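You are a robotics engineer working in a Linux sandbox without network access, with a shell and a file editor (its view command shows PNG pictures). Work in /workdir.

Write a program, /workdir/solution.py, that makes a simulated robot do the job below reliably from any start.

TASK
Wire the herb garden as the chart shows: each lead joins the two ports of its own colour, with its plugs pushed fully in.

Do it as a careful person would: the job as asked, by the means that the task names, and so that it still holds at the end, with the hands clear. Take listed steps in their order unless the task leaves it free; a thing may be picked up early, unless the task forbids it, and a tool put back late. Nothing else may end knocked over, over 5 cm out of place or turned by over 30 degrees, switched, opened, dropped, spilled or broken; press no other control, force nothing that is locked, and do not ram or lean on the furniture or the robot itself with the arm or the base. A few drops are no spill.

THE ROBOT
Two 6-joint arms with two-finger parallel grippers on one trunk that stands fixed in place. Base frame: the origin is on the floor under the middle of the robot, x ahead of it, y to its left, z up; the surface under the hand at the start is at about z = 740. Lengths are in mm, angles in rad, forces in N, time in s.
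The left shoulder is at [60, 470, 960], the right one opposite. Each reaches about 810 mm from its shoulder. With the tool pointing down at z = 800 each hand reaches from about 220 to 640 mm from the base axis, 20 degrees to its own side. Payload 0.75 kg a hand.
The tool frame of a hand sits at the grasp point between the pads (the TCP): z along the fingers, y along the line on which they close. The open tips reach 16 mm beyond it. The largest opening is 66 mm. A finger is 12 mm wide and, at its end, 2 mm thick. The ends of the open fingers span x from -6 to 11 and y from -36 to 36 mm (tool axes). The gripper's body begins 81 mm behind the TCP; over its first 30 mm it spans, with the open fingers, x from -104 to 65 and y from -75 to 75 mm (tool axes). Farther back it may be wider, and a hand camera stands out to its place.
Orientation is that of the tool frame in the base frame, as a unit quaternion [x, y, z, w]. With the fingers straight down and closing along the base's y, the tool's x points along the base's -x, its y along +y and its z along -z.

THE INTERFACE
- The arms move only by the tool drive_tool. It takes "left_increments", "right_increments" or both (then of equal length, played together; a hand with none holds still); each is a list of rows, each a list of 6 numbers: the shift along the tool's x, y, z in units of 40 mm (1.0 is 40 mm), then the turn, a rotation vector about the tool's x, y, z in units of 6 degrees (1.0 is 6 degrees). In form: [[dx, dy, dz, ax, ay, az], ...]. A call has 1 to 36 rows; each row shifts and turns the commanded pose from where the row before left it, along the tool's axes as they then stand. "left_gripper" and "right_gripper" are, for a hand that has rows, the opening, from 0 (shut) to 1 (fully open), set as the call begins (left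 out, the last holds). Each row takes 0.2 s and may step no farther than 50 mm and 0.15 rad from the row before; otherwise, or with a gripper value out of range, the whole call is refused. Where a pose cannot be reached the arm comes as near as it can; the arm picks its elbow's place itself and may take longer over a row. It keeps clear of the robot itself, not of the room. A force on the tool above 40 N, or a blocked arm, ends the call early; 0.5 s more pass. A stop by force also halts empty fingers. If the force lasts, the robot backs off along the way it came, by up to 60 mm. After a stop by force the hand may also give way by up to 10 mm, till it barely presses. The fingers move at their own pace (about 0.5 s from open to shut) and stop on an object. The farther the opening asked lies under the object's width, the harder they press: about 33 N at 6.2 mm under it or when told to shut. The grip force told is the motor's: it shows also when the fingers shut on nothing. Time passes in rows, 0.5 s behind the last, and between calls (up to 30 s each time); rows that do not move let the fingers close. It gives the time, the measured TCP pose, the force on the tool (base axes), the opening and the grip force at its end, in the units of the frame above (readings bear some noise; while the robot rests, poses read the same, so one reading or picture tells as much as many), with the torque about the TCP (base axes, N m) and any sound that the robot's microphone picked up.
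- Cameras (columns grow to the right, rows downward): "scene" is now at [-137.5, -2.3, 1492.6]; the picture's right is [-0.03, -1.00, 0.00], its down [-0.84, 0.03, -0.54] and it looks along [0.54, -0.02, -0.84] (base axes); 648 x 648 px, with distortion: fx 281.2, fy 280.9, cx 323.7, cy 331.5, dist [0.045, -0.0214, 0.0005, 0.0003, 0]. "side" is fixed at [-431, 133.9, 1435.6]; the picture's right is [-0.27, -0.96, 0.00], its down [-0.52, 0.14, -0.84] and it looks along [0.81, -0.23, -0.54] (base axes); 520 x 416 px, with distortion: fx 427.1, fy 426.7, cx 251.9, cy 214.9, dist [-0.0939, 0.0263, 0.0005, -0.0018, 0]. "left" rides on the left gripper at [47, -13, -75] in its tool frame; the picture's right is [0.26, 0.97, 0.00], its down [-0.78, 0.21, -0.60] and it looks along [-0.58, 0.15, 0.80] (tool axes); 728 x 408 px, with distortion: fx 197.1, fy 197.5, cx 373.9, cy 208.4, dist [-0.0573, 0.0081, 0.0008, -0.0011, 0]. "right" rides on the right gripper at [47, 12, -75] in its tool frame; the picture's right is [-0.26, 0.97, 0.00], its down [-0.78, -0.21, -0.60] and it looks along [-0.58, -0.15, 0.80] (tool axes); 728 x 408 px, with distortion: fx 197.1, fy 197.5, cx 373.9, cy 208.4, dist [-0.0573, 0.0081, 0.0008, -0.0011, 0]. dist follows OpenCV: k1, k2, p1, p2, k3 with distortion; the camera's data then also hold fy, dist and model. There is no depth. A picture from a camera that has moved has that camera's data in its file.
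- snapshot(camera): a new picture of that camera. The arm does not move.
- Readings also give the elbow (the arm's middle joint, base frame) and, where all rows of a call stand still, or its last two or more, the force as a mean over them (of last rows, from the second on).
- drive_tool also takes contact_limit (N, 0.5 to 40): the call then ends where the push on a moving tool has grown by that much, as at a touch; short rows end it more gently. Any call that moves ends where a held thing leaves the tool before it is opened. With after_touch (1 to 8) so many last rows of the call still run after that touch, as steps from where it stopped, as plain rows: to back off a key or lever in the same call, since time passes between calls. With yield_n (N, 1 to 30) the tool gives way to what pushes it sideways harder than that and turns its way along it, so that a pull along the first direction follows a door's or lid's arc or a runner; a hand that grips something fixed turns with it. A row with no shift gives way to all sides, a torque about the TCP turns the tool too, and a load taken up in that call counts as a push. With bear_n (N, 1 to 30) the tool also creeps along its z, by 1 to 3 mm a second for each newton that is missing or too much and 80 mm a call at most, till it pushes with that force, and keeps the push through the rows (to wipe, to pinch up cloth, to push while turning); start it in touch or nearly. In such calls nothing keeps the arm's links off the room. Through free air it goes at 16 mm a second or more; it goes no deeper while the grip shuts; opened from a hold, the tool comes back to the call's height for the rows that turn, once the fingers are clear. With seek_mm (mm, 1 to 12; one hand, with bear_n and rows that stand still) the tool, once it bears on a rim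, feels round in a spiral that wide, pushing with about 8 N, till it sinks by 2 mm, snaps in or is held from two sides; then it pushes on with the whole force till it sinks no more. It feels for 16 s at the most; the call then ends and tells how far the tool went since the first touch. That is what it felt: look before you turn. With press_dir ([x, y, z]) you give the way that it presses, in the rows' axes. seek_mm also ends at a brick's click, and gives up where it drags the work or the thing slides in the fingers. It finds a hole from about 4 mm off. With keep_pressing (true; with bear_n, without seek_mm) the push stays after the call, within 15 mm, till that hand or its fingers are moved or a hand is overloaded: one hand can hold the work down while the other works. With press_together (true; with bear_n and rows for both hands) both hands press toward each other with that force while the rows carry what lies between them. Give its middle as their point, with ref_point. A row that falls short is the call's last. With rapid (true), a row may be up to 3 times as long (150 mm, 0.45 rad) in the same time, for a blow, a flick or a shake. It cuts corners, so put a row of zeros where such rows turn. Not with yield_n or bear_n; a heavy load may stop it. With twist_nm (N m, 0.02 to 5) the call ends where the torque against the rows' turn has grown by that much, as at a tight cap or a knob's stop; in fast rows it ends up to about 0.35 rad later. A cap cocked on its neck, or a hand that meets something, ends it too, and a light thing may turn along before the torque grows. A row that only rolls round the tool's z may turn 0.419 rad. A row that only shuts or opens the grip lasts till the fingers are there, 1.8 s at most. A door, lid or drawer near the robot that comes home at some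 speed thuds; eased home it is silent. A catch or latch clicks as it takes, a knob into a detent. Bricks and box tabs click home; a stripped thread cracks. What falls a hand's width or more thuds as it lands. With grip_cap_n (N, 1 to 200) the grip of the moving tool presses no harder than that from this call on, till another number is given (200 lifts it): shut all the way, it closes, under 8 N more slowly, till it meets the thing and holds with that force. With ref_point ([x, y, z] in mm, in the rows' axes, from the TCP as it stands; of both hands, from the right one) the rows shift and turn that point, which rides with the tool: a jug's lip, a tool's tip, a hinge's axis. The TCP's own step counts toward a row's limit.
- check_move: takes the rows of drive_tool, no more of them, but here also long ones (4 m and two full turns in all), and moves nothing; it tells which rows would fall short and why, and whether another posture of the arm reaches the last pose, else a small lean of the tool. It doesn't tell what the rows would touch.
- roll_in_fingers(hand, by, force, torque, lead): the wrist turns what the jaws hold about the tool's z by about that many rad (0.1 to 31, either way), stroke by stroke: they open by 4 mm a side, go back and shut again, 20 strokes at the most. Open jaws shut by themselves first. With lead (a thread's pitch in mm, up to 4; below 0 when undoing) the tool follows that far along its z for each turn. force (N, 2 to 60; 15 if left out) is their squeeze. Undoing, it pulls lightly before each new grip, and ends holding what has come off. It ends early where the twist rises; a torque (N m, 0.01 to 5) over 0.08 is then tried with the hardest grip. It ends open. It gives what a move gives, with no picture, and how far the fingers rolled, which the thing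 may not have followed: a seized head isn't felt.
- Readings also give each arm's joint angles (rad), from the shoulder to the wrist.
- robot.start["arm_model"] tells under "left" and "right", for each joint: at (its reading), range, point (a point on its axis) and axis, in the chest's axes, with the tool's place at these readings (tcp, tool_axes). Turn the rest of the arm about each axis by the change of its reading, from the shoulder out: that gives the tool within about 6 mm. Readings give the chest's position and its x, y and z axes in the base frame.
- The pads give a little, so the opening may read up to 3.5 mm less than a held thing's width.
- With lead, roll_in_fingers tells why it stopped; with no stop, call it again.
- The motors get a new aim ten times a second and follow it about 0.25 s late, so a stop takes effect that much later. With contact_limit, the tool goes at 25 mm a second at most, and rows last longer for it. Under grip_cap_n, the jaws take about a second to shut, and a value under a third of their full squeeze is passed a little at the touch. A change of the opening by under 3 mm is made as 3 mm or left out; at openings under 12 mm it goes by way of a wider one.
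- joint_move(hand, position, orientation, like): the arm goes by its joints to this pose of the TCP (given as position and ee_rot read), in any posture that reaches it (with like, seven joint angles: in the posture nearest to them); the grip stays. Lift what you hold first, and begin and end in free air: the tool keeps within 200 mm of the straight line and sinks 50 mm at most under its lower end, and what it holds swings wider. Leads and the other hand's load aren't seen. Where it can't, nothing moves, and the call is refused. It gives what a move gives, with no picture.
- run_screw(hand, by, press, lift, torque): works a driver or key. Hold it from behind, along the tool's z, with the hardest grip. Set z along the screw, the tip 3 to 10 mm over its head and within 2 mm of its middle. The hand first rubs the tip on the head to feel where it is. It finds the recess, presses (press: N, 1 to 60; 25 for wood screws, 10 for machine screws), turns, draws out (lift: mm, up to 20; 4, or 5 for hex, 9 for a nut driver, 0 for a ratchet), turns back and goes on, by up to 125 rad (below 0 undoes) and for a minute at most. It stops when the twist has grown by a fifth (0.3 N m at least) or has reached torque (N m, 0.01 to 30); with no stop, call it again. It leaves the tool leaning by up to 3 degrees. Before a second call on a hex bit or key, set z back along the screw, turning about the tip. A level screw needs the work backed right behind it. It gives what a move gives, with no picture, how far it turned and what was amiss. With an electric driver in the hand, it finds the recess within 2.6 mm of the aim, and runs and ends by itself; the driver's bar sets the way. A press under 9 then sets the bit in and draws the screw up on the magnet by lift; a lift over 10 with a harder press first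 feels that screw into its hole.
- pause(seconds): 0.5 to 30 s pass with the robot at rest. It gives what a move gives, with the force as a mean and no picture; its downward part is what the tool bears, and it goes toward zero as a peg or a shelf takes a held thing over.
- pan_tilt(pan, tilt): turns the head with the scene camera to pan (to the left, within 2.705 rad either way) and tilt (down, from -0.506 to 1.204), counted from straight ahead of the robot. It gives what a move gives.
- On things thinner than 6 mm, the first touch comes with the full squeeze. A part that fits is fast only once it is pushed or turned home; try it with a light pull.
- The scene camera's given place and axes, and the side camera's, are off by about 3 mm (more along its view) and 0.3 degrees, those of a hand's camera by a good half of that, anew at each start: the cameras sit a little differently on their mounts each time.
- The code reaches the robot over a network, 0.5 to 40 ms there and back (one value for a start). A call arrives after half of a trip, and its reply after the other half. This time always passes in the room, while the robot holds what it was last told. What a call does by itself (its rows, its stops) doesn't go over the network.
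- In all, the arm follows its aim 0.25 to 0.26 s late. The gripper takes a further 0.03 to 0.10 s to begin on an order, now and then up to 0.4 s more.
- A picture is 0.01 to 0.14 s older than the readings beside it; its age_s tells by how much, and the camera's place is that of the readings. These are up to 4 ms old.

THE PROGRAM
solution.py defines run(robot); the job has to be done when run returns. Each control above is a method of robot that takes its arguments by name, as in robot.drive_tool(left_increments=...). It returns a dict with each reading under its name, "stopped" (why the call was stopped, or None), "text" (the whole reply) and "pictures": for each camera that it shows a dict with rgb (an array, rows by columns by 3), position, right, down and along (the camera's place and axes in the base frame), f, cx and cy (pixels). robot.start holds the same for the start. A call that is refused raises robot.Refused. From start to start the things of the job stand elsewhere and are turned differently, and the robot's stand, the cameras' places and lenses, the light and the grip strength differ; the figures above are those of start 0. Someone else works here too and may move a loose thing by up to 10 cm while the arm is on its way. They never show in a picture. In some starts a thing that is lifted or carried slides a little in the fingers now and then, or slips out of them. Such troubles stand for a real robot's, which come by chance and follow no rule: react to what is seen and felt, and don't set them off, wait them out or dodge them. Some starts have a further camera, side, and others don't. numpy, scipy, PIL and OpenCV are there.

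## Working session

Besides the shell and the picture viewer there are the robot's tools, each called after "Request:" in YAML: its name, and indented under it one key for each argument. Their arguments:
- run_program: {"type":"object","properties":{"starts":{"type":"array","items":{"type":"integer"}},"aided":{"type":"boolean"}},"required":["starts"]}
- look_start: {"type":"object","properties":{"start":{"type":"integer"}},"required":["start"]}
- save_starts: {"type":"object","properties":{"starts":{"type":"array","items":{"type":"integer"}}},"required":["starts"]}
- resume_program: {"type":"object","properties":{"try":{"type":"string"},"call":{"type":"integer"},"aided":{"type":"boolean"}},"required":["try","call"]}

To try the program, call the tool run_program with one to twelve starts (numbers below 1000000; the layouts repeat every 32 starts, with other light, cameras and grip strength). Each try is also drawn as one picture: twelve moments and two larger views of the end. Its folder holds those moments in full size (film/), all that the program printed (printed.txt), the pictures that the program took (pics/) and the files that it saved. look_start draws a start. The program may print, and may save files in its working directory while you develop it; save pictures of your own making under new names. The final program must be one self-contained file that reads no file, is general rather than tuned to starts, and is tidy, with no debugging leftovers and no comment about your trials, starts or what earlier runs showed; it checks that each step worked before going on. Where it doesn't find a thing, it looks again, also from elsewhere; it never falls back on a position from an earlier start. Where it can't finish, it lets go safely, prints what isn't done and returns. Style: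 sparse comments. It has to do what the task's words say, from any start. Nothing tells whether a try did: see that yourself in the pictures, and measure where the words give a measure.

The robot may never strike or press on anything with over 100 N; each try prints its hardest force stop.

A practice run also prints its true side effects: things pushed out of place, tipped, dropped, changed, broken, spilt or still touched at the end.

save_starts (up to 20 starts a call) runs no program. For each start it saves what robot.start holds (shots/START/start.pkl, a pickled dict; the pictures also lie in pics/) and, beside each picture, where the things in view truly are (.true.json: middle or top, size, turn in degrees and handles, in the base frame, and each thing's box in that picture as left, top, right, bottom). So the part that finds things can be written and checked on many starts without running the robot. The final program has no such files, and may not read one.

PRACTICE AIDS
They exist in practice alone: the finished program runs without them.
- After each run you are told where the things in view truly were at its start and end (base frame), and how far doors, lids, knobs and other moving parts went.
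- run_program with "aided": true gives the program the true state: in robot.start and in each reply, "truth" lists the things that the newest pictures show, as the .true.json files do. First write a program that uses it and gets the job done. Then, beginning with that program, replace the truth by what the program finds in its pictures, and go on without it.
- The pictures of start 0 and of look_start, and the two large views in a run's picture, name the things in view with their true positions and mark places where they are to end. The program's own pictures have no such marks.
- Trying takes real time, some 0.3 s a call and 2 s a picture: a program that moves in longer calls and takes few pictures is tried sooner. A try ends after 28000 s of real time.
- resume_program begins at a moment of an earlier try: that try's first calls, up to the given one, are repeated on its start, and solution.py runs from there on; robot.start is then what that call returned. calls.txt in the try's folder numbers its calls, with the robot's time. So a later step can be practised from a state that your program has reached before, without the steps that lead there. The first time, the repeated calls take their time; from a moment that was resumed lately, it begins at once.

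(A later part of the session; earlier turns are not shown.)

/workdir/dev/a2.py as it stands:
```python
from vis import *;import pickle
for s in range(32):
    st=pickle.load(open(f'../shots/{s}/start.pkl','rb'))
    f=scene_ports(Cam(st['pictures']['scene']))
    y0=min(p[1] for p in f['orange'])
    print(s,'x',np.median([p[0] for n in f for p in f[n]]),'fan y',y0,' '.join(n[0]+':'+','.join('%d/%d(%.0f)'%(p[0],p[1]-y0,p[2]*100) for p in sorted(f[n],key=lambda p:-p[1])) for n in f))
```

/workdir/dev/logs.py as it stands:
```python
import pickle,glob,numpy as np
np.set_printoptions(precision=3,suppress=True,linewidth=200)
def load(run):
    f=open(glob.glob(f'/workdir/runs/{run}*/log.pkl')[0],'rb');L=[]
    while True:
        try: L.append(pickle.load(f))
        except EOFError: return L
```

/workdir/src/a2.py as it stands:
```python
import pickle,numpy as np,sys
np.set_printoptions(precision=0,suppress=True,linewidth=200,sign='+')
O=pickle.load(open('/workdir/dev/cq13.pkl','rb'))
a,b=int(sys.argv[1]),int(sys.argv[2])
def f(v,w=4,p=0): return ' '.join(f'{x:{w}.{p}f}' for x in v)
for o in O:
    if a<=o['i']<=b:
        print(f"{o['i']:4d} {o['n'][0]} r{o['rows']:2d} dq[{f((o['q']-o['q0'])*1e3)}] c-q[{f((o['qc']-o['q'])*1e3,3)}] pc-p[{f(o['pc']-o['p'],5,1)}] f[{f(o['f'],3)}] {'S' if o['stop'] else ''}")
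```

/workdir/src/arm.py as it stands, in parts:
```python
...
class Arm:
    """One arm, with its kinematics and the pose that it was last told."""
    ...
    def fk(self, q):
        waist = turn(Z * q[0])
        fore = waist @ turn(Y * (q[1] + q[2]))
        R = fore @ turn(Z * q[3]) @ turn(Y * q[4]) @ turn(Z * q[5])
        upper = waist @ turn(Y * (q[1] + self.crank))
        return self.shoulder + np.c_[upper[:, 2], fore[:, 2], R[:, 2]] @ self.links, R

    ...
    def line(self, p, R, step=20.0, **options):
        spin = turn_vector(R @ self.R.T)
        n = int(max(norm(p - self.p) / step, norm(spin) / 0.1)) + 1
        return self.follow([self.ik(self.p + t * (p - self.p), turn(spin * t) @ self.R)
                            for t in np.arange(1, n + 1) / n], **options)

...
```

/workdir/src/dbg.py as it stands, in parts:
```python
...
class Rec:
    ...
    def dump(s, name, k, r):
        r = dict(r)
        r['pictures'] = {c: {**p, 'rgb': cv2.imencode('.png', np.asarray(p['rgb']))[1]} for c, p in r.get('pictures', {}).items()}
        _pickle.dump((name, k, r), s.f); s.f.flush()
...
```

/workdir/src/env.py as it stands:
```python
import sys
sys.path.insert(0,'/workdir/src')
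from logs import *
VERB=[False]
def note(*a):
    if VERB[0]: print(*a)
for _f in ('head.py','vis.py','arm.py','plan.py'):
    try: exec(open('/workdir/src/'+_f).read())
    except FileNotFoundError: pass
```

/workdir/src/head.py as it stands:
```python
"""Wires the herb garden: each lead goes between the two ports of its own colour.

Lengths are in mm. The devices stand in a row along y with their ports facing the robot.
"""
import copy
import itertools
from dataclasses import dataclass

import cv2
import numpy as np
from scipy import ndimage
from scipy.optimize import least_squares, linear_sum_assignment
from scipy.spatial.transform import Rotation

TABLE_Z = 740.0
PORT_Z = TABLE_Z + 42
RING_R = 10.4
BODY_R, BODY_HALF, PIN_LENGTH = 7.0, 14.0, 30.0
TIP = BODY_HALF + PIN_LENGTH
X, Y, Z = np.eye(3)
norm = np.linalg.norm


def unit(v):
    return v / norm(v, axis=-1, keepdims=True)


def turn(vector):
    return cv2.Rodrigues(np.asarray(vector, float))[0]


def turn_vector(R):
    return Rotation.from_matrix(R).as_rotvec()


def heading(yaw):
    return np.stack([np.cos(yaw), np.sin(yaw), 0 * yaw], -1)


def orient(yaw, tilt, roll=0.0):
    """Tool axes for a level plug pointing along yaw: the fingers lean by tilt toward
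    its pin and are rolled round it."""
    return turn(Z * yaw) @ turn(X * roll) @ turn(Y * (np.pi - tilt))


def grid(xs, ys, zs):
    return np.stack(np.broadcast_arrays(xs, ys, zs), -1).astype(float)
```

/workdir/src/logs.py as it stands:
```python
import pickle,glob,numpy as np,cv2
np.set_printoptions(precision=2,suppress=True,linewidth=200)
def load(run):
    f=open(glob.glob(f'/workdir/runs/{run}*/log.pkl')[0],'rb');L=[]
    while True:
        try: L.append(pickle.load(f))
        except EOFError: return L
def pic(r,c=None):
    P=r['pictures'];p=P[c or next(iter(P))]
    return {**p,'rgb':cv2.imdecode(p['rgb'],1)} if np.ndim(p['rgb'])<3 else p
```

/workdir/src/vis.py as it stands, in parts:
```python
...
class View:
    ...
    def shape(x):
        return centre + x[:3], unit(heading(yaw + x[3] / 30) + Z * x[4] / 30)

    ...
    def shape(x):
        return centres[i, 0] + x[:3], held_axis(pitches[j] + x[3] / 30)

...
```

```bash
cd /workdir/src; cat > a3.py <<'E'
import pickle,numpy as np,cv2
O=pickle.load(open('/workdir/dev/cq13.pkl','rb'))
H=170;img=np.full((H*6,1500,3),255,np.uint8)
for j in range(6):
    y0=H*j+H//2
    for v in (-40,-20,0,20,40): cv2.line(img,(0,y0-int(v*1.6)),(1500,y0-int(v*1.6)),(0,0,0) if v==0 else (210,210,210),1)
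    cv2.putText(img,f'j{j}',(5,H*j+20),0,0.6,(0,0,0))
    for o in O:
        x=int(o['i']*0.74)
        if o['rows']==0: cv2.line(img,(x,H*j+H-12),(x,H*j+H),(0,160,0),1)
        if o['stop']: cv2.line(img,(x,H*j+H-8),(x,H*j+H),(0,0,0),1)
        d=(o['q']-o['q0'])[j]*1e3
        if abs(d)<8 or o['stop'] or o['bear'] or o['rows']==0 or o['rows']>8: continue
        c=((0,0,255) if d>0 else (255,0,0)) if o['n']=='right' else ((0,160,255) if d>0 else (200,200,0))
        cv2.circle(img,(x,y0-int(np.clip((o['qc']-o['q'])[j]*1e3,-52,52)*1.6)),2,c,-1)
cv2.imwrite('/workdir/dev/v.png',img)
E
python3 a3.py; python3 a2.py 1 83
```

```text
   1 l r17 dq[1054 -999 1295   -3 -122 1056] c-q[-11 -13  -3  17   0 -16] pc-p[ -0.4   0.9   3.8] f[ 12   0   5] 
   2 l r 0 dq[   5   -2    1   -2   -1    1] c-q[ -5   2  -1   2   1  -1] pc-p[  0.2  -0.7   0.0] f[  0   1   4] 
   3 r r 7 dq[-289 -446  484   -4  135 -289] c-q[ -4 -17   9  -7   5  -1] pc-p[ -4.5  -2.0   1.8] f[ 12   1   2] 
   4 r r 0 dq[  -3   -4    6   -1   -2   -3] c-q[  3   4  -6   1   2   3] pc-p[  1.4   0.7   0.7] f[ -4  -0  -0] 
   8 r r22 dq[1309 1097 -737 -583 -790 1706] c-q[  4  -3 -14 -11 -11  10] pc-p[  0.8   7.5   7.6] f[ -4 -16   4] 
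   9 r r 4 dq[ -82   92 -100   25  -36  -86] c-q[ -3  -4 -17  -2  -5  -2] pc-p[  4.0   5.4   8.5] f[ -9 -16   4] 
  11 r r 4 dq[ -43   45  -46   13  -20  -42] c-q[ -4  -6 -12  -1  -7  -6] pc-p[  4.2   4.4   8.4] f[ -9 -17   5] 
  13 r r 5 dq[ 119 -139  166  -30   56  123] c-q[  2 -54   5  -3   1  -0] pc-p[  1.1   5.8  30.1] f[  7  19  -8] 
  14 r r12 dq[-154 -363  655  -85 -457 -884] c-q[ -6 -44   6   1 -10  -6] pc-p[  3.7   3.3  20.0] f[  4  12  -6] 
  15 r r 5 dq[-138   80 -149  214    5 -322] c-q[ -6  -5  -9   8  -5 -12] pc-p[  4.4   2.4   5.9] f[ -8 -10   2] 
  17 r r 5 dq[ -63  140  -87  110  -90 -208] c-q[ -2  -1 -14   3  -7  -8] pc-p[  4.8   4.8   5.8] f[ -9  -9   6] 
  19 r r 1 dq[   4   36   -3  -56  -31   66] c-q[  5  -1  -6 -26 -11  24] pc-p[  1.3   5.1   3.6] f[ -3  -5   6] 
  21 r r 2 dq[  -2   13   -3  -13  -14   -6] c-q[ -6   2  -9  -3 -10   2] pc-p[  5.2   2.0   2.7] f[-11 -10  13] 
  22 r r 2 dq[  -0    2    2  -16   -9   15] c-q[ -8  17 -13  -6 -15  11] pc-p[  5.4   0.9  -3.8] f[-15 -15  21] 
  23 r r 2 dq[  -1    1   -1  -11   -3   10] c-q[ -9  22 -13  -2 -16   8] pc-p[  4.8   0.3  -6.3] f[-18 -19  24] 
  24 r r 3 dq[   2    0   -1  -15    1    9] c-q[  0   0   0   0   0   0] pc-p[  0.0   0.0   0.0] f[ -1  -2   3] S
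  25 r r 1 dq[  -2   -0    1    5   -8   -3] c-q[  2 -18  -1  -5   4   3] pc-p[  1.7   2.9   9.7] f[  7   8  -6] 
  26 r r 2 dq[   1   -0   -1  -14    1   15] c-q[  1 -17  -0   9   3 -12] pc-p[  1.3   2.8   9.3] f[  4   4  -6] 
  27 r r 1 dq[  -5   -1   -1   40   -2  -27] c-q[ -1  16  -9  -9   2   9] pc-p[  0.8  -0.4  -5.8] f[ -7  -8   7] 
  28 r r 2 dq[  -0    5   -4   17   -3  -18] c-q[  7  16  -6 -43  -6  43] pc-p[ -1.7   2.2  -6.0] f[ -6  -9   7] 
  29 r r 3 dq[   2    2   -3   -7    0    8] c-q[  6  20  -4 -46 -10  44] pc-p[ -1.8   1.2  -8.5] f[ -6  -9  10] 
  30 r r 1 dq[  -1   -0    1   16   -5  -12] c-q[  1 -18  -1 -16   1  12] pc-p[  2.8   2.9  10.2] f[  2   2  -4] 
  31 r r 2 dq[   0   -1    1  -17   -2   14] c-q[  0 -17  -2   1   3  -2] pc-p[  2.3   3.0   9.8] f[  2   3   0] 
  32 r r 5 dq[  17  -88    1   81   90  -73] c-q[  3 -27 -10   0  12  -2] pc-p[  2.8   5.4  17.1] f[  3   1 -10] 
  33 r r 5 dq[ 178 -188  219 -265   25  412] c-q[  7 -24   6  -4   5   1] pc-p[ -2.1   1.5   9.6] f[  7  12  -8] 
  35 r r14 dq[ 182  342 -624  -86  487 1094] c-q[  5  16 -12   3   6   0] pc-p[ -2.1   1.7  -5.4] f[ -5 -17   2] 
  36 r r 5 dq[-108  128 -128   31  -57 -102] c-q[ -0  19 -18   3   1  -6] pc-p[  0.6   1.8  -6.0] f[ -8 -17   5] 
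  37 r r 5 dq[ -30   28  -56   26    2  -56] c-q[ -0  18 -17   2  11  -5] pc-p[  0.6  -0.5  -6.1] f[ -9 -19   4] 
  39 r r 3 dq[ -23   14  -46   89   22  -96] c-q[ -1  12  -9   5   4  -7] pc-p[  0.3  -0.7  -4.8] f[ -9 -19   4] 
  40 r r10 dq[ -21   26  -54   30   17  -46] c-q[ -5  15 -12  -2   2  -7] pc-p[  3.2  -1.1  -5.0] f[-13 -22   4] 
  41 r r12 dq[  -6   21  -41   30   26  -23] c-q[  0   0   0   0   0   0] pc-p[  0.0   0.0   0.0] f[  4   9   1] S
  42 r r 1 dq[   1    1   -2   -3    3    4] c-q[ -1  -1   2   3  -3  -4] pc-p[  0.0   0.1   0.0] f[  5  11   1] 
  44 r r20 dq[ -20   26  -76  106   64 -108] c-q[  0   0   0   0   0   0] pc-p[  0.0   0.0   0.0] f[  8  17   4] S
  45 r r 1 dq[   1   -3    7   -5   -7    3] c-q[ -1   3  -7   5   7  -3] pc-p[  0.0   0.0   0.1] f[  7  16   5] 
  47 r r12 dq[  -3   13  -32   20   31  -21] c-q[  0   0   0   0   0   0] pc-p[  0.0   0.0   0.0] f[  7  18   4] S
  48 r r 1 dq[   0   -1    2   -3   -2    2] c-q[ -0   1  -2   3   2  -2] pc-p[  0.0   0.1   0.0] f[  8  18   4] 
  50 r r20 dq[ -25   35  -90  104   75 -111] c-q[  0   0   0   0   0   0] pc-p[  0.0   0.0   0.0] f[ 10  18   5] S
  51 r r 1 dq[   1   -6   12   -4  -11    1] c-q[ -1   6 -12   4  11  -1] pc-p[  0.1   0.2   0.0] f[ -5  -8   0] 
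  53 r r12 dq[  -3   16  -37   14   33  -13] c-q[  0   0   0   0   0   0] pc-p[  0.0   0.0   0.0] f[ 12  21   4] S
  54 r r 1 dq[  -0   -2    4    1   -4    0] c-q[  0   2  -4  -1   4  -0] pc-p[  0.0   0.0   0.1] f[ 12  20   3] 
  56 r r20 dq[ -31   81 -180  105  140 -118] c-q[  0   0   0   0   0   0] pc-p[  0.0   0.0   0.0] f[ 13  21   5] S
  57 r r 1 dq[  -0   -3    7    1   -6    0] c-q[  0   3  -7  -1   6  -0] pc-p[  0.0   0.0   0.0] f[ 14  22   4] 
  59 r r 0 dq[   1    0   -1   -3    1    2] c-q[ -1  -0   1   3  -1  -2] pc-p[  0.0   0.1  -0.1] f[ -2  -2   9] 
  60 r r 2 dq[   0   -0    1   -0   -1    0] c-q[ -1   0  -0   3  -1  -2] pc-p[  0.1   0.1   0.0] f[  2   3  -1] 
  61 r r 5 dq[  11  -97  136   -7   -9   11] c-q[ -3 -56  -3   2   8  -3] pc-p[  4.8   4.7  36.2] f[ 16  25  -5] 
  63 r r 5 dq[ 152 -215  408  -54 -136  199] c-q[  3 -54   3  -2  -5   0] pc-p[  1.6   7.3  30.6] f[ 10  22  -5] 
  64 r r 3 dq[   1  -48  -50   17  123  -27] c-q[  2 -52 -14   1   5  -6] pc-p[  1.7   7.6  34.6] f[  1   0  -8] 
  65 r r17 dq[-1216 -1083  939  181  496 -1294] c-q[ -7 -22 -19   6  10   2] pc-p[  0.9  -0.3  10.3] f[  2   1  -8] 
  66 r r 0 dq[  -4    0   -1    1    1   -2] c-q[  4  -0   1  -1  -1   2] pc-p[  0.0   0.6  -0.3] f[  1  -2   4] 
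  68 r r28 dq[1209  868 -287 -693 -1288 -893] c-q[  4   0 -17  -9  -7  -3] pc-p[  0.5   7.9   6.2] f[ -5 -11   6] 
  69 r r 8 dq[-207  177 -297  426   30 -596] c-q[ -4  -6 -10   5  -4   1] pc-p[  4.4   2.6   7.6] f[-10 -13   4] 
  71 r r 6 dq[ 201 -168  285 -367  -17  518] c-q[  6 -48   4  -6   5   9] pc-p[ -0.2   4.9  24.8] f[  7  12  -8] 
  72 r r 3 dq[   3  -81  -17  157   97 -170] c-q[  3 -48 -16   8  12  -8] pc-p[  2.1   7.3  30.8] f[  1  -2 -10] 
  73 r r29 dq[-1205 -785  315  475 1178 1149] c-q[ -4   4 -16   6   9   3] pc-p[  2.4   0.2   3.5] f[-10   2  -6] 
  74 r r 0 dq[  -4    3    1    5    0   -0] c-q[  4  -3  -1  -5  -0   0] pc-p[  0.2  -0.2   1.0] f[  4  -2   5] 
  76 r r27 dq[1234  870 -313 -764 -1221 -760] c-q[  2  -2 -12  -5 -15  -8] pc-p[  0.3   7.5   6.4] f[ -4 -11   4] 
  77 r r 8 dq[-205  165 -275  347   -3 -514] c-q[ -5  -5 -12   8  -5  -7] pc-p[  4.6   3.2   7.9] f[ -9 -14   4] 
  79 r r 6 dq[ 200 -159  267 -284   13  441] c-q[  3 -50   5 -12   2  11] pc-p[  1.3   5.1  26.0] f[  6  13  -8] 
  80 r r 3 dq[   1  -86  -16  148  100 -160] c-q[  2 -45 -17   9   6 -15] pc-p[  2.3   8.3  30.0] f[  1  -0  -9] 
  81 r r28 dq[-1223 -794  333  550 1118  989] c-q[ -7   5 -14   4   1   6] pc-p[  3.3  -0.9   2.4] f[-10   0  -6] 
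  82 r r 0 dq[  -2    0   -0   -0    0    0] c-q[  2  -0   0   0  -0  -0] pc-p[  0.0   0.5  -0.1] f[  0  -0   4] 
```

View /workdir/dev/v.png

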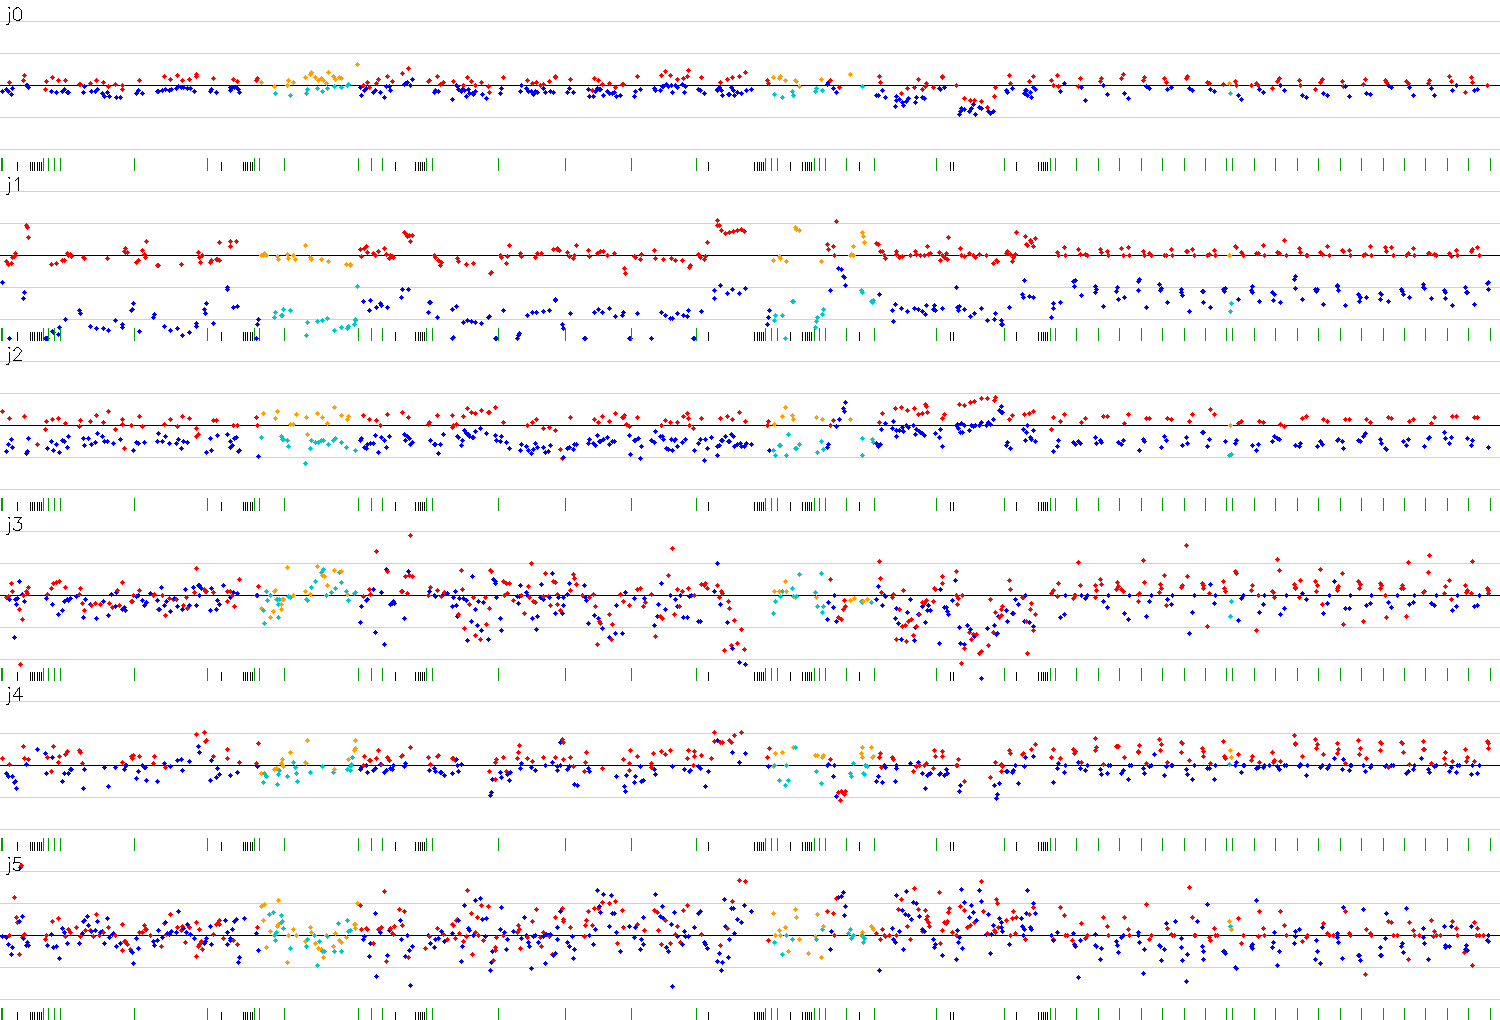

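```bash
cd /workdir/src; cat > a4.py <<'E'
from env import *
for run in ('009','010','011','012'):
    try: L=load(run)
    except Exception as e: print(run,e); continue
    print('== run',run,len(L))
    for i,(name,k,r) in enumerate(L):
        R=Rotation.from_quat(r['right_ee_rot']).as_matrix() if 'right_ee_rot' in r else None
        if name=='snapshot':
            print('      truth',[(t['centre'],t['yaw'],t['tilt']) for t in r.get('truth',[]) if t['name']=='red plug' and abs(t['centre'][1]+108)<30]); continue
        if R is None: continue
        o={a:b for a,b in k.items() if 'incr' not in a and a not in('press_dir','ref_point')}
        rv=np.degrees(turn_vector(R@orient(0,np.radians(30)).T))
        print(i,name[:5],len(k.get('right_increments',[])),o,np.round(r['right_position'],1),np.round(rv,1),np.round(r['right_force']),np.round(r['right_wrist_torque'],1),r.get('heard') or '', 'STOP' if r.get('stopped') else '')
E
python3 a4.py | cut -c1-170 | head -150; cat ../runs/013*/printed.txt | head -30
```

```text
009 list index out of range
010 list index out of range
011 list index out of range
== run 012 134
0 start 0 {} [ 421.9 -108.6  792.8] [-0.2  2.1 -0.2] [-13. -13.   4.] [ 0.2 -0.1  0.2]  
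1 drive 1 {} [ 422.2 -108.5  792.8] [-0.2  2.1 -0.2] [-14. -12.   5.] [ 0.2 -0.1  0.2]  
2 drive 1 {} [ 423.1 -108.7  792.8] [ 0.1  2.1 -0.2] [-10.  -8.   4.] [-0.3 -0.1 -0.1]  
3 drive 1 {} [ 423.5 -108.7  792.9] [ 0.1  2.2 -0.2] [-8. -5.  2.] [-0.4  0.  -0.2]  
4 drive 1 {} [ 424.3 -108.8  792.9] [ 0.3  2.2 -0.2] [-7. -4.  2.] [-0.4 -0.  -0.2]  
5 drive 1 {} [ 424.7 -108.8  792.8] [ 0.4  2.2 -0.1] [-8. -4.  4.] [-0.4 -0.1 -0.2]  
6 drive 3 {} [ 424.1 -109.2  792.5] [-0.1  1.6  0.2] [14. 14. -7.] [-0.1  0.1  0. ]  
7 drive 2 {} [ 424.1 -109.   792.4] [0.  1.5 0.4] [-8. -4.  4.] [-0.4 -0.  -0.2]  
      truth [([436.0, -108.0, 781.0], -98.0, 91)]
9 drive 15 {'bear_n': 15, 'yield_n': 2} [ 438.9 -109.   792.8] [0.  2.5 0.7] [-24. -14.   4.] [-0.2  0.2 -0. ] snap 
10 drive 15 {'bear_n': 20, 'yield_n': 2} [ 439.3 -108.9  793. ] [-0.1  2.8  0.6] [-0. -0.  4.] [ 0.3 -0.1  0.1]  STOP
      truth [([451.0, -108.0, 782.0], -93.0, 90)]
12 drive 1 {} [ 439.2 -108.9  793. ] [-0.1  2.8  0.6] [1. 0. 1.] [ 0.1  0.  -0. ]  
13 drive 1 {} [ 439.3 -109.   793. ] [-0.2  2.8  0.7] [-1.  2. -0.] [-0.2 -0.2 -0.1]  
14 drive 2 {} [ 439.1 -110.2  793.5] [0.9 3.8 2.4] [22. 18. -8.] [-0.2 -0.2 -0.5]  
15 drive 1 {} [ 439.1 -110.   793.5] [1.  3.8 2.3] [ 4.  4. -3.] [-0.3  0.3 -0.4]  
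16 drive 2 {} [ 438.7 -110.4  793.1] [2.5 1.1 3.6] [25. 22. -8.] [-0.2  0.2 -0.8]  
17 drive 1 {} [ 438.9 -110.2  793. ] [2.7 1.1 3.6] [ 1.  2. -3.] [-0.3 -0.1 -0.3]  
18 drive 2 {} [ 438.  -110.6  794. ] [3.6 2.  1.3] [ 15.   4. -13.] [ 0.4 -0.4  0.4]  
19 drive 1 {} [ 438.3 -110.4  793.8] [3.9 2.1 1. ] [ 4.  4. -5.] [-0.3  0.2 -0.3]  
20 drive 2 {} [ 435.8 -109.6  793.1] [ 4.3 -0.6 -0.9] [20. 12. -7.] [0.3 0.1 0.3]  
21 drive 7 {} [ 432.2 -110.   796.4] [1.4 0.5 0.1] [ 22.   7. -20.] [ 0.6 -0.4  0.4]  
22 drive 2 {} [ 432.4 -109.8  796.3] [1.5 0.6 0.2] [-2. -4. -6.] [-0.2 -0.2 -0. ]  
      truth [([447.0, -108.0, 782.0], -85.0, 89)]
24 drive 1 {} [ 433.5 -109.6  795. ] [1.4 1.  2. ] [-9. -1.  7.] [-0.5  0.1 -0.5]  
25 drive 1 {} [ 434.1 -109.2  796.2] [1.2 4.  0.8] [-18. -16.   4.] [ 0.3 -0.2  0.3]  
26 drive 1 {} [ 434.3 -108.4  795.4] [ 1.2  1.6 -2.3] [-15.  -9.   8.] [0.3 0.3 0.4]  
27 drive 1 {} [ 434.6 -108.4  794.5] [ 1.  -1.4 -0.5] [-14.  -1.  13.] [-0.5  0.5 -0.4]  
28 drive 1 {} [ 435.3 -109.2  794.3] [1.1 1.3 2.7] [-18.  -8.   9.] [-0.5  0.  -0.5]  
29 drive 1 {} [ 435.9 -109.1  795.4] [1.3 4.  0.9] [-16. -14.   0.] [ 0.2 -0.2  0.2]  
30 drive 1 {} [ 435.8 -108.7  795.1] [ 1.4  1.6 -1.6] [-11.  -6.   2.] [0.4 0.4 0.4]  
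31 drive 1 {} [ 435.9 -108.9  794. ] [ 1.3 -1.4 -0. ] [-6.  5.  7.] [-0.3  0.3 -0.4]  
32 drive 1 {} [ 436.7 -109.9  794.2] [1.7 1.1 2.5] [-10.  -1.   3.] [-0.4 -0.1 -0.6]  
33 drive 1 {} [ 436.9 -109.7  795.3] [1.6 4.2 1.1] [-14. -11.  -4.] [ 0.2 -0.3  0.2]  
34 drive 1 {} [ 436.9 -108.8  795.3] [ 1.4  1.6 -1.5] [-9. -3.  1.] [0.4 0.3 0.5]  
35 drive 1 {} [ 437.2 -109.1  794. ] [ 1.3 -1.1  0.1] [-7.  7.  6.] [-0.3  0.3 -0.4]  
36 drive 1 {} [ 437.8 -110.   794.3] [1.7 1.  2.5] [-13.   0.   5.] [-0.5 -0.  -0.6]  
37 drive 1 {} [ 438.2 -109.6  795.3] [1.7 4.5 0.9] [-18. -12.  -1.] [ 0.2 -0.2  0.2]  
38 drive 1 {} [ 438.2 -108.7  795.2] [ 1.2  2.  -1.8] [-11.  -4.   1.] [0.4 0.4 0.4]  
39 drive 1 {} [ 438.7 -109.1  794.4] [ 1.4 -1.4  0. ] [-8.  5.  6.] [-0.3  0.3 -0.4]  
40 drive 1 {} [ 439.4 -109.9  794.3] [1.6 1.4 2.9] [-12.  -2.   3.] [-0.4 -0.  -0.4]  
41 drive 1 {} [ 439.9 -109.6  795.2] [1.5 4.5 1.4] [-18. -12.  -4.] [ 0.2 -0.2  0.2]  
42 drive 1 {} [ 439.7 -108.9  795. ] [ 1.5  2.2 -1.5] [-10.  -1.  -2.] [0.4 0.3 0.4]  
43 drive 1 {} [ 439.6 -109.2  794. ] [ 1.5 -1.   0.2] [-8.  8.  6.] [-0.3  0.5 -0.4]  
      truth [([451.0, -108.0, 782.0], -92.0, 91)]
45 drive 1 {} [ 439.4 -109.2  794.2] [ 1.5 -1.1  0.3] [-3.  0.  1.] [-0.2 -0.1 -0. ]  
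46 drive 2 {} [ 439.1 -110.2  794.7] [ 2.2 -0.   2.1] [21. 18. -6.] [-0.3 -0.3 -0.4]  
47 drive 1 {} [ 439.2 -110.   794.8] [ 2.6 -0.   1.7] [ 1.  2. -3.] [0.3 0.2 0.1]  
48 drive 2 {} [ 438.6 -110.7  794.5] [ 4.1 -2.4  3.2] [ 26.  22. -10.] [-0.2  0.  -0.7]  
49 drive 1 {} [ 438.8 -110.5  794.3] [ 4.5 -2.4  3.2] [ 0.  1. -3.] [-0.3 -0.2 -0.4]  
50 drive 2 {} [ 437.8 -110.8  795.1] [ 5.1 -1.4  0.8] [ 16.   5. -14.] [ 0.5 -0.4  0.4]  
51 drive 1 {} [ 438.2 -110.6  794.8] [ 5.4 -1.4  0.7] [-0. -2. -2.] [-0.3 -0.2 -0.3]  
52 drive 2 {} [ 437.2 -110.3  795.6] [ 6.1 -4.1 -1.6] [ 21.   9. -11.] [ 0.5 -0.   0.5]  
53 drive 8 {} [ 436.3 -109.6  796.8] [ 0.8  0.1 -2.4] [ 20.  -2. -10.] [ 0.5 -0.6  0.6]  
54 drive 2 {} [ 436.6 -109.   796.5] [ 0.9 -0.  -2.5] [ 2.  5. -1.] [-0.4  0.2 -0.1]  
      truth [([450.0, -108.0, 782.0], -89.0, 89)]
56 drive 1 {} [ 437.3 -108.7  795.7] [ 0.4  0.5 -0.1] [-9. -2.  9.] [-0.6  0.  -0.3]  
57 drive 1 {} [ 438.  -108.5  796.2] [ 0.   3.2 -1.4] [-20. -19.   5.] [ 0.2 -0.2  0.4]  
58 drive 1 {} [ 438.2 -108.1  795.7] [-0.1  1.  -4.3] [-19. -14.  10.] [0.3 0.4 0.5]  
59 drive 1 {} [ 438.2 -108.1  795. ] [-0.3 -1.8 -2.3] [-16.  -3.  15.] [-0.6  0.6 -0.2]  
60 drive 1 {} [ 439.2 -108.6  794.7] [0.1 0.5 0.1] [-15.  -5.  11.] [-0.6  0.1 -0.3]  
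61 drive 1 {} [ 439.6 -108.6  795.3] [ 0.1  3.5 -1.2] [-18. -16.   0.] [ 0.2 -0.2  0.5]  
62 drive 1 {} [ 439.6 -108.3  795.3] [ 0.1  1.1 -4. ] [-10.  -5.   3.] [0.3 0.3 0.6]  
63 drive 1 {} [ 439.8 -108.5  794.7] [-0.1 -1.9 -1.9] [-8.  5.  7.] [-0.4  0.4 -0.1]  
64 drive 1 {} [ 440.5 -109.4  794.5] [0.4 0.6 0.8] [-10.  -2.   3.] [-0.4 -0.  -0.3]  
65 drive 1 {} [ 440.5 -108.8  795.9] [ 0.3  3.4 -0.6] [-14. -12.  -3.] [ 0.3 -0.2  0.6]  
      truth [([451.0, -108.0, 782.0], -89.0, 89)]
67 drive 1 {} [ 440.5 -108.9  795.9] [ 0.3  3.5 -0.6] [-0. -1. -3.] [0.1 0.1 0.1]  
68 drive 2 {} [ 440.6 -110.1  795.6] [0.6 4.3 1.5] [22. 18. -6.] [-0.4 -0.2 -0.3]  
69 drive 1 {} [ 440.7 -109.9  795.6] [0.7 4.3 1.3] [-2. -4. -4.] [ 0.1  0.3 -0. ]  
70 drive 2 {} [ 439.8 -110.2  795.2] [1.8 1.6 2.7] [22. 18. -6.] [-0.2  0.1 -0.7]  
71 drive 1 {} [ 439.9 -110.1  795.3] [2.1 1.7 2.7] [-4. -5. -3.] [ 0. -0.  0.]  
72 drive 2 {} [ 439.2 -110.7  796.2] [2.7 2.5 0.6] [ 14.   2. -12.] [ 0.4 -0.4  0.4]  
73 drive 1 {} [ 439.5 -110.4  796.1] [3.  2.5 0.4] [ 3.  2. -4.] [-0.4  0.3 -0.3]  
74 drive 2 {} [ 438.4 -109.7  795.9] [ 3.3 -0.6 -1.5] [23. 15. -9.] [ 0.1 -0.1  0.3]  
75 drive 8 {} [ 434.5 -109.8  797.1] [1.1 0.2 0.4] [ 3.  2. -3.] [-0.2  0.1 -0.1]  STOP
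76 drive 2 {} [ 434.6 -109.8  797. ] [1.2 0.2 0.5] [-1. -3. -5.] [ 0.1 -0.2  0.2]  
      truth [([447.0, -108.0, 782.0], -88.0, 89)]
78 drive 1 {} [ 434.9 -109.   796.7] [0.9 0.6 0.1] [-16. -18.   4.] [ 0.2 -0.1  0.2]  
79 drive 1 {} [ 435.  -108.9  796.6] [0.9 0.7 0.1] [-17. -12.   8.] [-0.4  0.2 -0.4]  
80 drive 1 {} [ 435.8 -109.2  796.7] [1.  0.7 0.4] [-10.   1.   4.] [-0.4  0.  -0.2]  
81 drive 1 {} [ 435.9 -109.3  796.8] [0.9 0.9 0.5] [-17. -13.   2.] [ 0.3 -0.1  0.2]  
82 drive 1 {} [ 436.7 -109.1  796.8] [0.9 0.9 0.2] [-22. -19.   5.] [ 0.2 -0.   0.1]  
83 drive 1 {} [ 437.4 -109.   796.6] [1.1 0.9 0. ] [-11.  -0.   8.] [-0.4  0.2 -0.5]  
84 drive 1 {} [ 438.4 -109.3  796.1] [1.2 0.7 0.4] [-4.  8.  3.] [-0.3  0.2 -0.4]  
85 drive 1 {} [ 438.4 -109.5  796.1] [0.8 0.8 0.8] [-9. -2.  1.] [ 0.3 -0.2  0.2]  
86 drive 1 {} [ 438.4 -109.4  796.3] [1.  0.9 0.6] [-16. -14.   0.] [0.2 0.  0.3]  
87 drive 1 {} [ 438.5 -109.3  796.2] [0.9 0.9 0.5] [-12.  -4.   4.] [-0.4  0.4 -0.4]  
88 drive 1 {} [ 438.6 -109.4  796.1] [1.  0.9 0.6] [-6.  8.  4.] [-0.3  0.2 -0.4]  
89 drive 1 {} [ 438.6 -109.4  796.1] [1.  0.9 0.6] [-10.  -1.   0.] [ 0.3 -0.1  0.1]  
90 drive 1 {} [ 438.5 -109.4  796.3] [0.9 1.1 0.7] [-20. -14.   2.] [0.2 0.1 0.1]  
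91 drive 1 {} [ 438.6 -109.4  796.3] [0.9 1.1 0.7] [-15.  -4.   5.] [-0.4  0.3 -0.3]  
92 drive 1 {} [ 438.7 -109.4  796.2] [1.  1.  0.6] [-8. 10.  3.] [-0.4  0.3 -0.5]  
93 drive 1 {} [ 438.6 -109.4  796.2] [1.  1.  0.7] [-14.  -5.   1.] [ 0.3 -0.1  0.1]  
94 drive 1 {} [ 438.6 -109.4  796.3] [1.  1.2 0.7] [-22. -16.   1.] [0.2 0.1 0.2]  
95 drive 1 {} [ 438.7 -109.3  796.3] [1.  1.2 0.6] [-14.  -1.   6.] [-0.4  0.4 -0.4]  
96 drive 1 {} [ 438.7 -109.4  796.2] [1.1 1.2 0.8] [-7. 10.  4.] [-0.4  0.3 -0.5]  
97 drive 1 {} [ 438.7 -109.4  796.2] [1.1 1.2 0.8] [-11.  -1.  -1.] [ 0.3 -0.1  0. ]  
      truth [([451.0, -108.0, 782.0], -90.0, 90)]
99 drive 1 {} [ 438.5 -109.4  796.3] [1.2 1.2 0.5] [2. 4. 1.] [-0.1 -0.2 -0.1]  
100 drive 2 {} [ 438.3 -110.5  796.9] [2.2 2.2 2.1] [26. 22. -9.] [-0.3 -0.3 -0.5]  
101 drive 1 {} [ 438.4 -110.3  796.9] [2.3 2.3 2.2] [ 4.  3. -5.] [-0.3  0.  -0.1]  
102 drive 2 {} [ 437.7 -110.8  796.4] [3.6 0.1 3.5] [29. 24. -9.] [-0.1 -0.  -0.7]  
103 drive 1 {} [ 437.8 -110.6  796.3] [3.8 0.1 3.4] [ 2.  0. -6.] [ 0.1 -0.1  0. ]  
104 drive 2 {} [ 437.1 -111.   796.9] [4.7 0.8 1.1] [ 19.   6. -15.] [ 0.6 -0.5  0.5]  
105 drive 1 {} [ 437.3 -110.8  796.9] [4.9 1.  0.9] [ 5.  4. -8.] [-0.4  0.  -0.2]  
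106 drive 2 {} [ 436.2 -110.6  797.4] [ 5.3 -1.8 -1.3] [ 22.  13. -12.] [ 0.5 -0.2  0.4]  
107 drive 7 {} [ 435.9 -109.8  798. ] [ 0.9  0.5 -2.7] [ 20.  -0. -10.] [ 0.6 -0.7  0.7]  
108 drive 2 {} [ 436.2 -109.5  797.8] [ 0.9  0.5 -2.5] [ 0. -2. -7.] [-0.1 -0.2  0.1]  
      truth [([450.0, -108.0, 782.0], -88.0, 89)]
110 drive 1 {} [ 436.6 -109.   797.9] [ 0.5  0.9 -2.5] [-17. -18.   4.] [ 0.2 -0.1  0.3]  
111 drive 1 {} [ 436.7 -108.8  797.6] [ 0.5  1.  -2.5] [-12.  -8.   7.] [-0.4  0.2 -0.3]  
112 drive 1 {} [ 436.8 -108.7  797.5] [ 0.5  1.  -2.1] [-10.  -1.   5.] [-0.5  0.1 -0.1]  
113 drive 1 {} [ 436.8 -108.7  797.6] [ 0.3  1.1 -1.9] [-19. -16.   2.] [ 0.2 -0.1  0.3]  
114 drive 1 {} [ 437.  -108.5  797.5] [ 0.1  1.4 -2. ] [-25. -23.   7.] [ 0.2 -0.1  0.5]  
115 drive 1 {} [ 437.1 -108.5  797.4] [ 0.1  1.4 -2. ] [-15.  -5.  11.] [-0.5  0.4 -0.2]  
116 drive 1 {} [ 437.3 -108.6  796.9] [ 0.3  1.  -1.6] [-6.  8.  7.] [-0.4  0.4 -0.2]  
117 drive 1 {} [ 437.2 -108.7  796.9] [ 0.3  1.1 -1.6] [-10.  -1.   2.] [ 0.2 -0.1  0.3]  
118 drive 1 {} [ 437.2 -108.6  797. ] [ 0.3  1.3 -1.6] [-17. -13.   3.] [0.2 0.  0.4]  
119 drive 1 {} [ 437.2 -108.6  797. ] [ 0.3  1.3 -1.6] [-11.  -2.   4.] [-0.4  0.3 -0.1]  
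120 drive 1 {} [ 437.3 -108.6  796.9] [ 0.3  1.3 -1.6] [-7.  9.  4.] [-0.4  0.2 -0.1]  
121 drive 1 {} [ 437.3 -108.7  797. ] [ 0.1  1.1 -1.4] [-11.  -1.   1.] [ 0.1 -0.1  0.2]  
122 drive 1 {} [ 437.2 -108.6  797.2] [ 0.1  1.5 -1.4] [-20. -16.  -0.] [0.2 0.  0.4]  
123 drive 1 {} [ 437.3 -108.6  797.1] [ 0.2  1.5 -1.5] [-12.  -0.   5.] [-0.3  0.4 -0.1]  
124 drive 1 {} [ 437.5 -108.6  797. ] [ 0.3  1.5 -1.5] [-7.  9.  4.] [-0.3  0.3 -0.2]  
125 drive 1 {} [ 437.5 -108.6  797. ] [ 0.2  1.5 -1.4] [-15.  -6.  -0.] [ 0.2 -0.   0.3]  
126 drive 1 {} [ 437.4 -108.6  797.1] [ 0.2  1.6 -1.4] [-21. -14.   0.] [0.2 0.1 0.4]  
127 drive 1 {} [ 437.5 -108.6  797.1] [ 0.2  1.6 -1.4] [-12.   0.   6.] [-0.4  0.4 -0.1]  
128 drive 1 {} [ 437.7 -108.6  797. ] [ 0.2  1.5 -1.4] [-8. 10.  5.] [-0.3  0.3 -0.2]  
129 drive 1 {} [ 437.6 -108.7  797. ] [ 0.2  1.5 -1.4] [-11.   2.  -0.] [ 0.2 -0.   0.3]  
      truth [([451.0, -108.0, 782.0], -91.0, 90)]
131 drive 2 {} [ 437.4 -108.7  797.1] [ 0.3  1.6 -1.1] [ 1.  0. -2.] [ 0.2 -0.2  0.2]  
132 drive 3 {'right_gripper': 0.3939393939393939} [ 437.3 -108.7  797.1] [ 0.3  1.6 -1.2] [ 0.  2. -1.] [-0.1 -0.  -0. ]  
      truth [([451.0, -108.0, 782.0], -91.0, 90)]
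Not done: the orange port at y = -188 has no plug pushed home.
Not done: the yellow port at y = 66 has no plug pushed home.
Not done: the red port at y = 198 has no plug pushed home.
Not done: the orange port at y = -526 has no plug pushed home.
Not done: the yellow port at y = -64 has no plug pushed home.
Not done: the green port at y = -234 has no plug pushed home.
Not done: the blue port at y = -150 has no plug pushed home.
```

```bash
cd /workdir/src; cat > a5.py <<'E'
from env import *
import pickle
L=load('013')
class Rb: start=L[0][2]
arms={n:Arm(Rb,n) for n in ('left','right')}
print(arms['left'].links, arms['left'].crank)
O=pickle.load(open('/workdir/dev/cq13.pkl','rb'))
def jac(a,q):
    p,R=a.fk(q);J=[]
    for e in np.eye(6):
        p1,R1=a.fk(q+1e-5*e);J.append(np.r_[(p1-p)/1000,turn_vector(R1@R.T)]/1e-5)
    return np.array(J).T
ok={'left':True,'right':True};D=[]
for o in O:
    n=o['n']
    if o['rows']==0: ok[n]=True
    if o['stop'] or o['bear']: ok[n]=False
    r=L[o['i']][2];a=arms[n]
    if 'out of reach' in r['text']: ok[n]=False
    o['tau']=-jac(a,o['q']).T@np.r_[r[n+'_force'],r[n+'_wrist_torque']]
    o['ok']=ok[n]
    if ok[n] and o['rows']: D.append(o)
pickle.dump(O,open('/workdir/dev/cq13.pkl','wb'))
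print(L[50][2]['right_force'],L[50][2]['right_ee_rot'],L[50][2]['right_wrist_torque'])
for n in arms:
  a=arms[n];E=[o for o in D if o['n']==n and o['q'][4]>0.45]
  q=np.array([o['q'] for o in E]);d=np.array([o['qc']-o['q'] for o in E])*1e3;tau=np.array([o['tau'] for o in E])
  up=np.sin(q[:,1]+a.crank);fo=np.sin(q[:,1]+q[:,2]);ha=np.array([ (o['R'][:2,2]@[np.cos(o['q'][0]),np.sin(o['q'][0])]) for o in E])
  for j in range(6):
    A=np.c_[tau[:,j],np.ones(len(E))]
    if j==1: A=np.c_[A,up,fo,ha]
    if j==2: A=np.c_[A,fo,ha]
    if j in(3,4): A=np.c_[A,ha]
    x=least_squares(lambda x:A@x-d[:,j],np.zeros(A.shape[1]),loss='soft_l1').x
    res=A@x-d[:,j]
    print(n,j,len(E),x,'K',1000/x[0],'res',np.percentile(abs(res),[50,90]))
E
python3 a5.py
```

```text
(np.float64(305.8369500240283), np.float64(300.0236157371616), np.float64(199.72415978043318)) 0.19614166383240605
[10.0, 17.9, 4.7] [0.02, 0.981, 0.085, 0.176] [-0.2, 0.4, -0.2]
left 0 131 [1.99 1.47] K 503.2603301820401 res [3.07 8.29]
left 1 131 [  7.27 -17.88 -23.07  24.2   15.74] K 137.47470360086965 res [ 9.57 24.61]
left 2 131 [  2.22   4.25 -12.63   0.89] K 450.29372087241177 res [2.69 7.98]
left 3 131 [7.08 1.4  2.07] K 141.29650227708782 res [ 3.81 11.75]
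left 4 131 [ 1.51 -0.88 -3.49] K 660.1724247218366 res [ 4.18 11.75]
left 5 131 [54.38  0.54] K 18.388152670249177 res [ 4.8  13.55]
right 0 463 [ 2.17 -0.6 ] K 461.1684489683187 res [3.34 7.33]
right 1 463 [  6.25  18.52 -23.5  -29.58   9.62] K 159.98143867673932 res [10.01 21.77]
right 2 463 [  2.19   3.61 -12.65   1.73] K 456.1932016575667 res [2.91 7.25]
right 3 463 [ 5.7  -1.84  5.03] K 175.49715429959502 res [3.86 9.52]
right 4 463 [ 1.57  0.72 -5.39] K 637.6439886086275 res [ 4.4  11.02]
right 5 463 [-0.91  1.17] K -1100.6058366197508 res [ 4.56 11.47]
```

```bash
cd /workdir/src; cat > a6.py <<'E'
import pickle,numpy as np,cv2
O=[o for o in pickle.load(open('/workdir/dev/cq13.pkl','rb')) if o['ok'] and o['rows'] and o['n']=='right']
S=480;img=np.full((2*S,3*S,3),255,np.uint8)
for j in range(6):
    x0,y0=S*(j%3)+S//2,S*(j//3)+S//2
    sc=[25,12,25,120,120,200][j]
    for v in range(-50,51,10): cv2.line(img,(x0-220,y0-4*v),(x0+220,y0-4*v),(0,0,0) if v==0 else (220,220,220),1)
    cv2.line(img,(x0,y0-220),(x0,y0+220),(0,0,0),1);cv2.line(img,(x0+sc,y0-220),(x0+sc,y0+220),(0,200,0),1)
    for o in O:
        d=(o['q']-o['q0'])[j]*1e3
        c=(0,0,255) if d>6 else (255,0,0) if d<-6 else (120,120,120)
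        cv2.circle(img,(x0+int(np.clip(o['tau'][j]*sc,-225,225)),y0-int(np.clip((o['qc']-o['q'])[j]*4e3,-225,225))),2,c,-1)
cv2.imwrite('/workdir/dev/v.png',img)
E
python3 a6.py
```

```text
(no output)
```

View /workdir/dev/v.png

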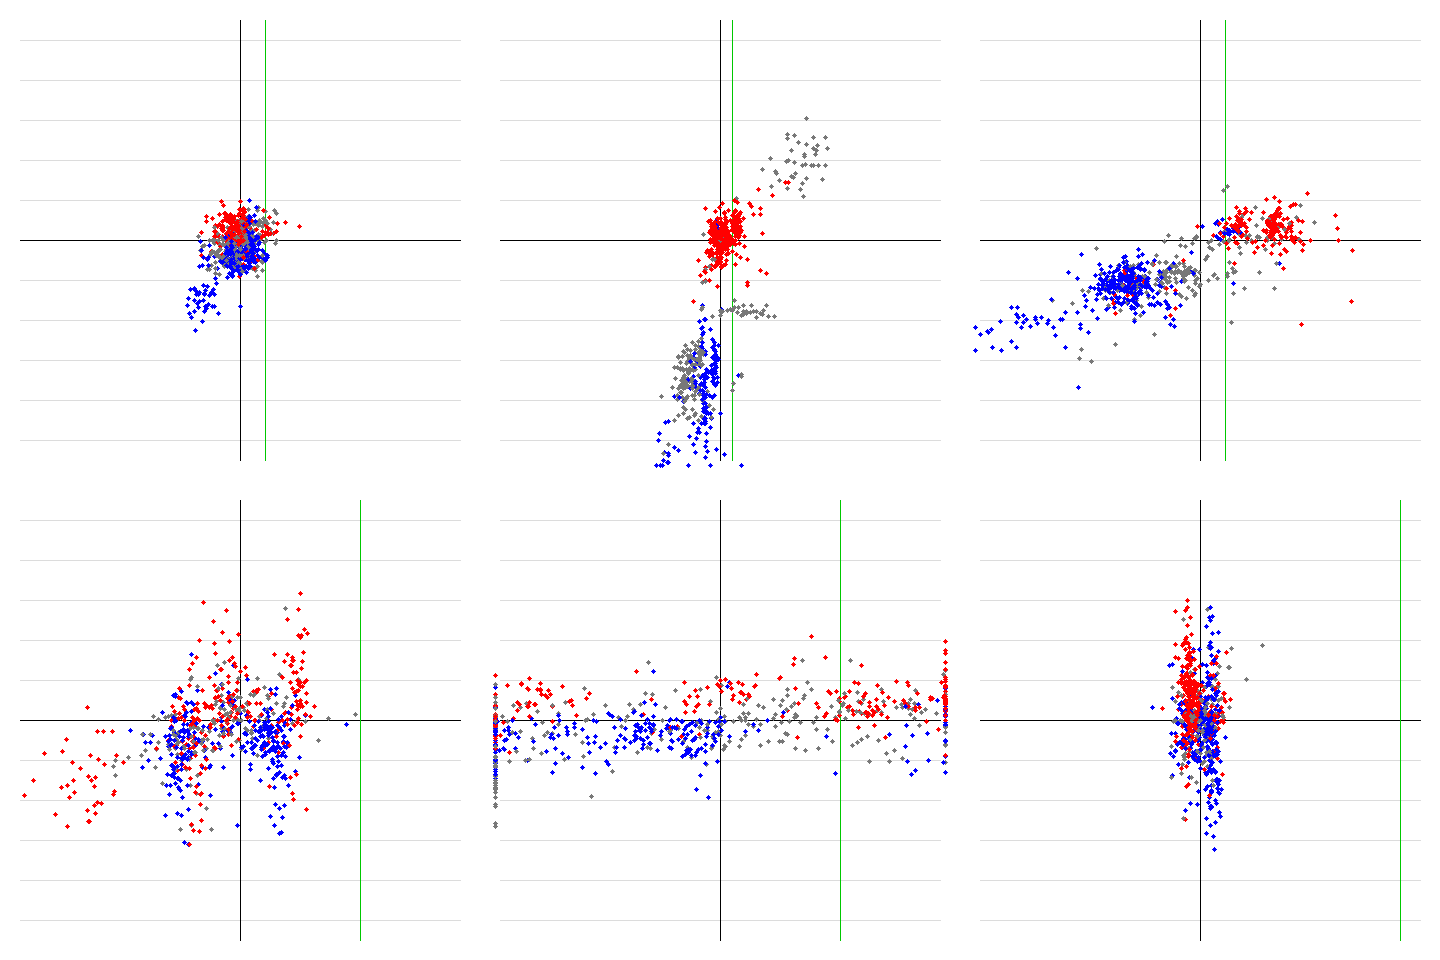

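```bash
cd /workdir/src; sed -i 's|p1,R1=a.fk(q+1e-5\*e);J.append(np.r_\[(p1-p)/1000|p1,R1=a.fk(q+1e-5*e);J.append(np.r_[(p1-p-a.links[2]*(R1-R)[:,2])/1000|' a5.py; python3 a5.py; python3 a6.py
```

```text
(np.float64(305.8369500240283), np.float64(300.0236157371616), np.float64(199.72415978043318)) 0.19614166383240605
[10.0, 17.9, 4.7] [0.02, 0.981, 0.085, 0.176] [-0.2, 0.4, -0.2]
left 0 131 [5.74 0.58] K 174.1274951546914 res [2.38 5.06]
left 1 131 [  5.76  -5.39 -23.67  -2.64  -1.55] K 173.7452236089637 res [ 4.35 12.95]
left 2 131 [ 3.85  0.28 -8.    5.32] K 259.65392062190887 res [3.13 8.34]
left 3 131 [27.2   1.86  4.61] K 36.76383299712042 res [ 3.95 12.45]
left 4 131 [11.97 -0.83 -5.81] K 83.520665424025 res [3.17 8.73]
left 5 131 [54.38  0.54] K 18.38815269762605 res [ 4.8  13.55]
right 0 463 [ 5.03 -0.32] K 198.61862838564542 res [2.38 5.59]
right 1 463 [  6.59   3.41 -22.21 -11.11  -2.01] K 151.77446739334388 res [ 4.15 12.8 ]
right 2 463 [ 4.14  0.13 -7.15 -1.58] K 241.3349893171187 res [3.   8.14]
right 3 463 [27.91 -1.2   2.46] K 35.82361735941602 res [ 3.41 10.07]
right 4 463 [12.26 -0.22 -4.79] K 81.58291515854148 res [ 3.21 10.56]
right 5 463 [-0.91  1.17] K -1100.5994245310783 res [ 4.56 11.47]
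```

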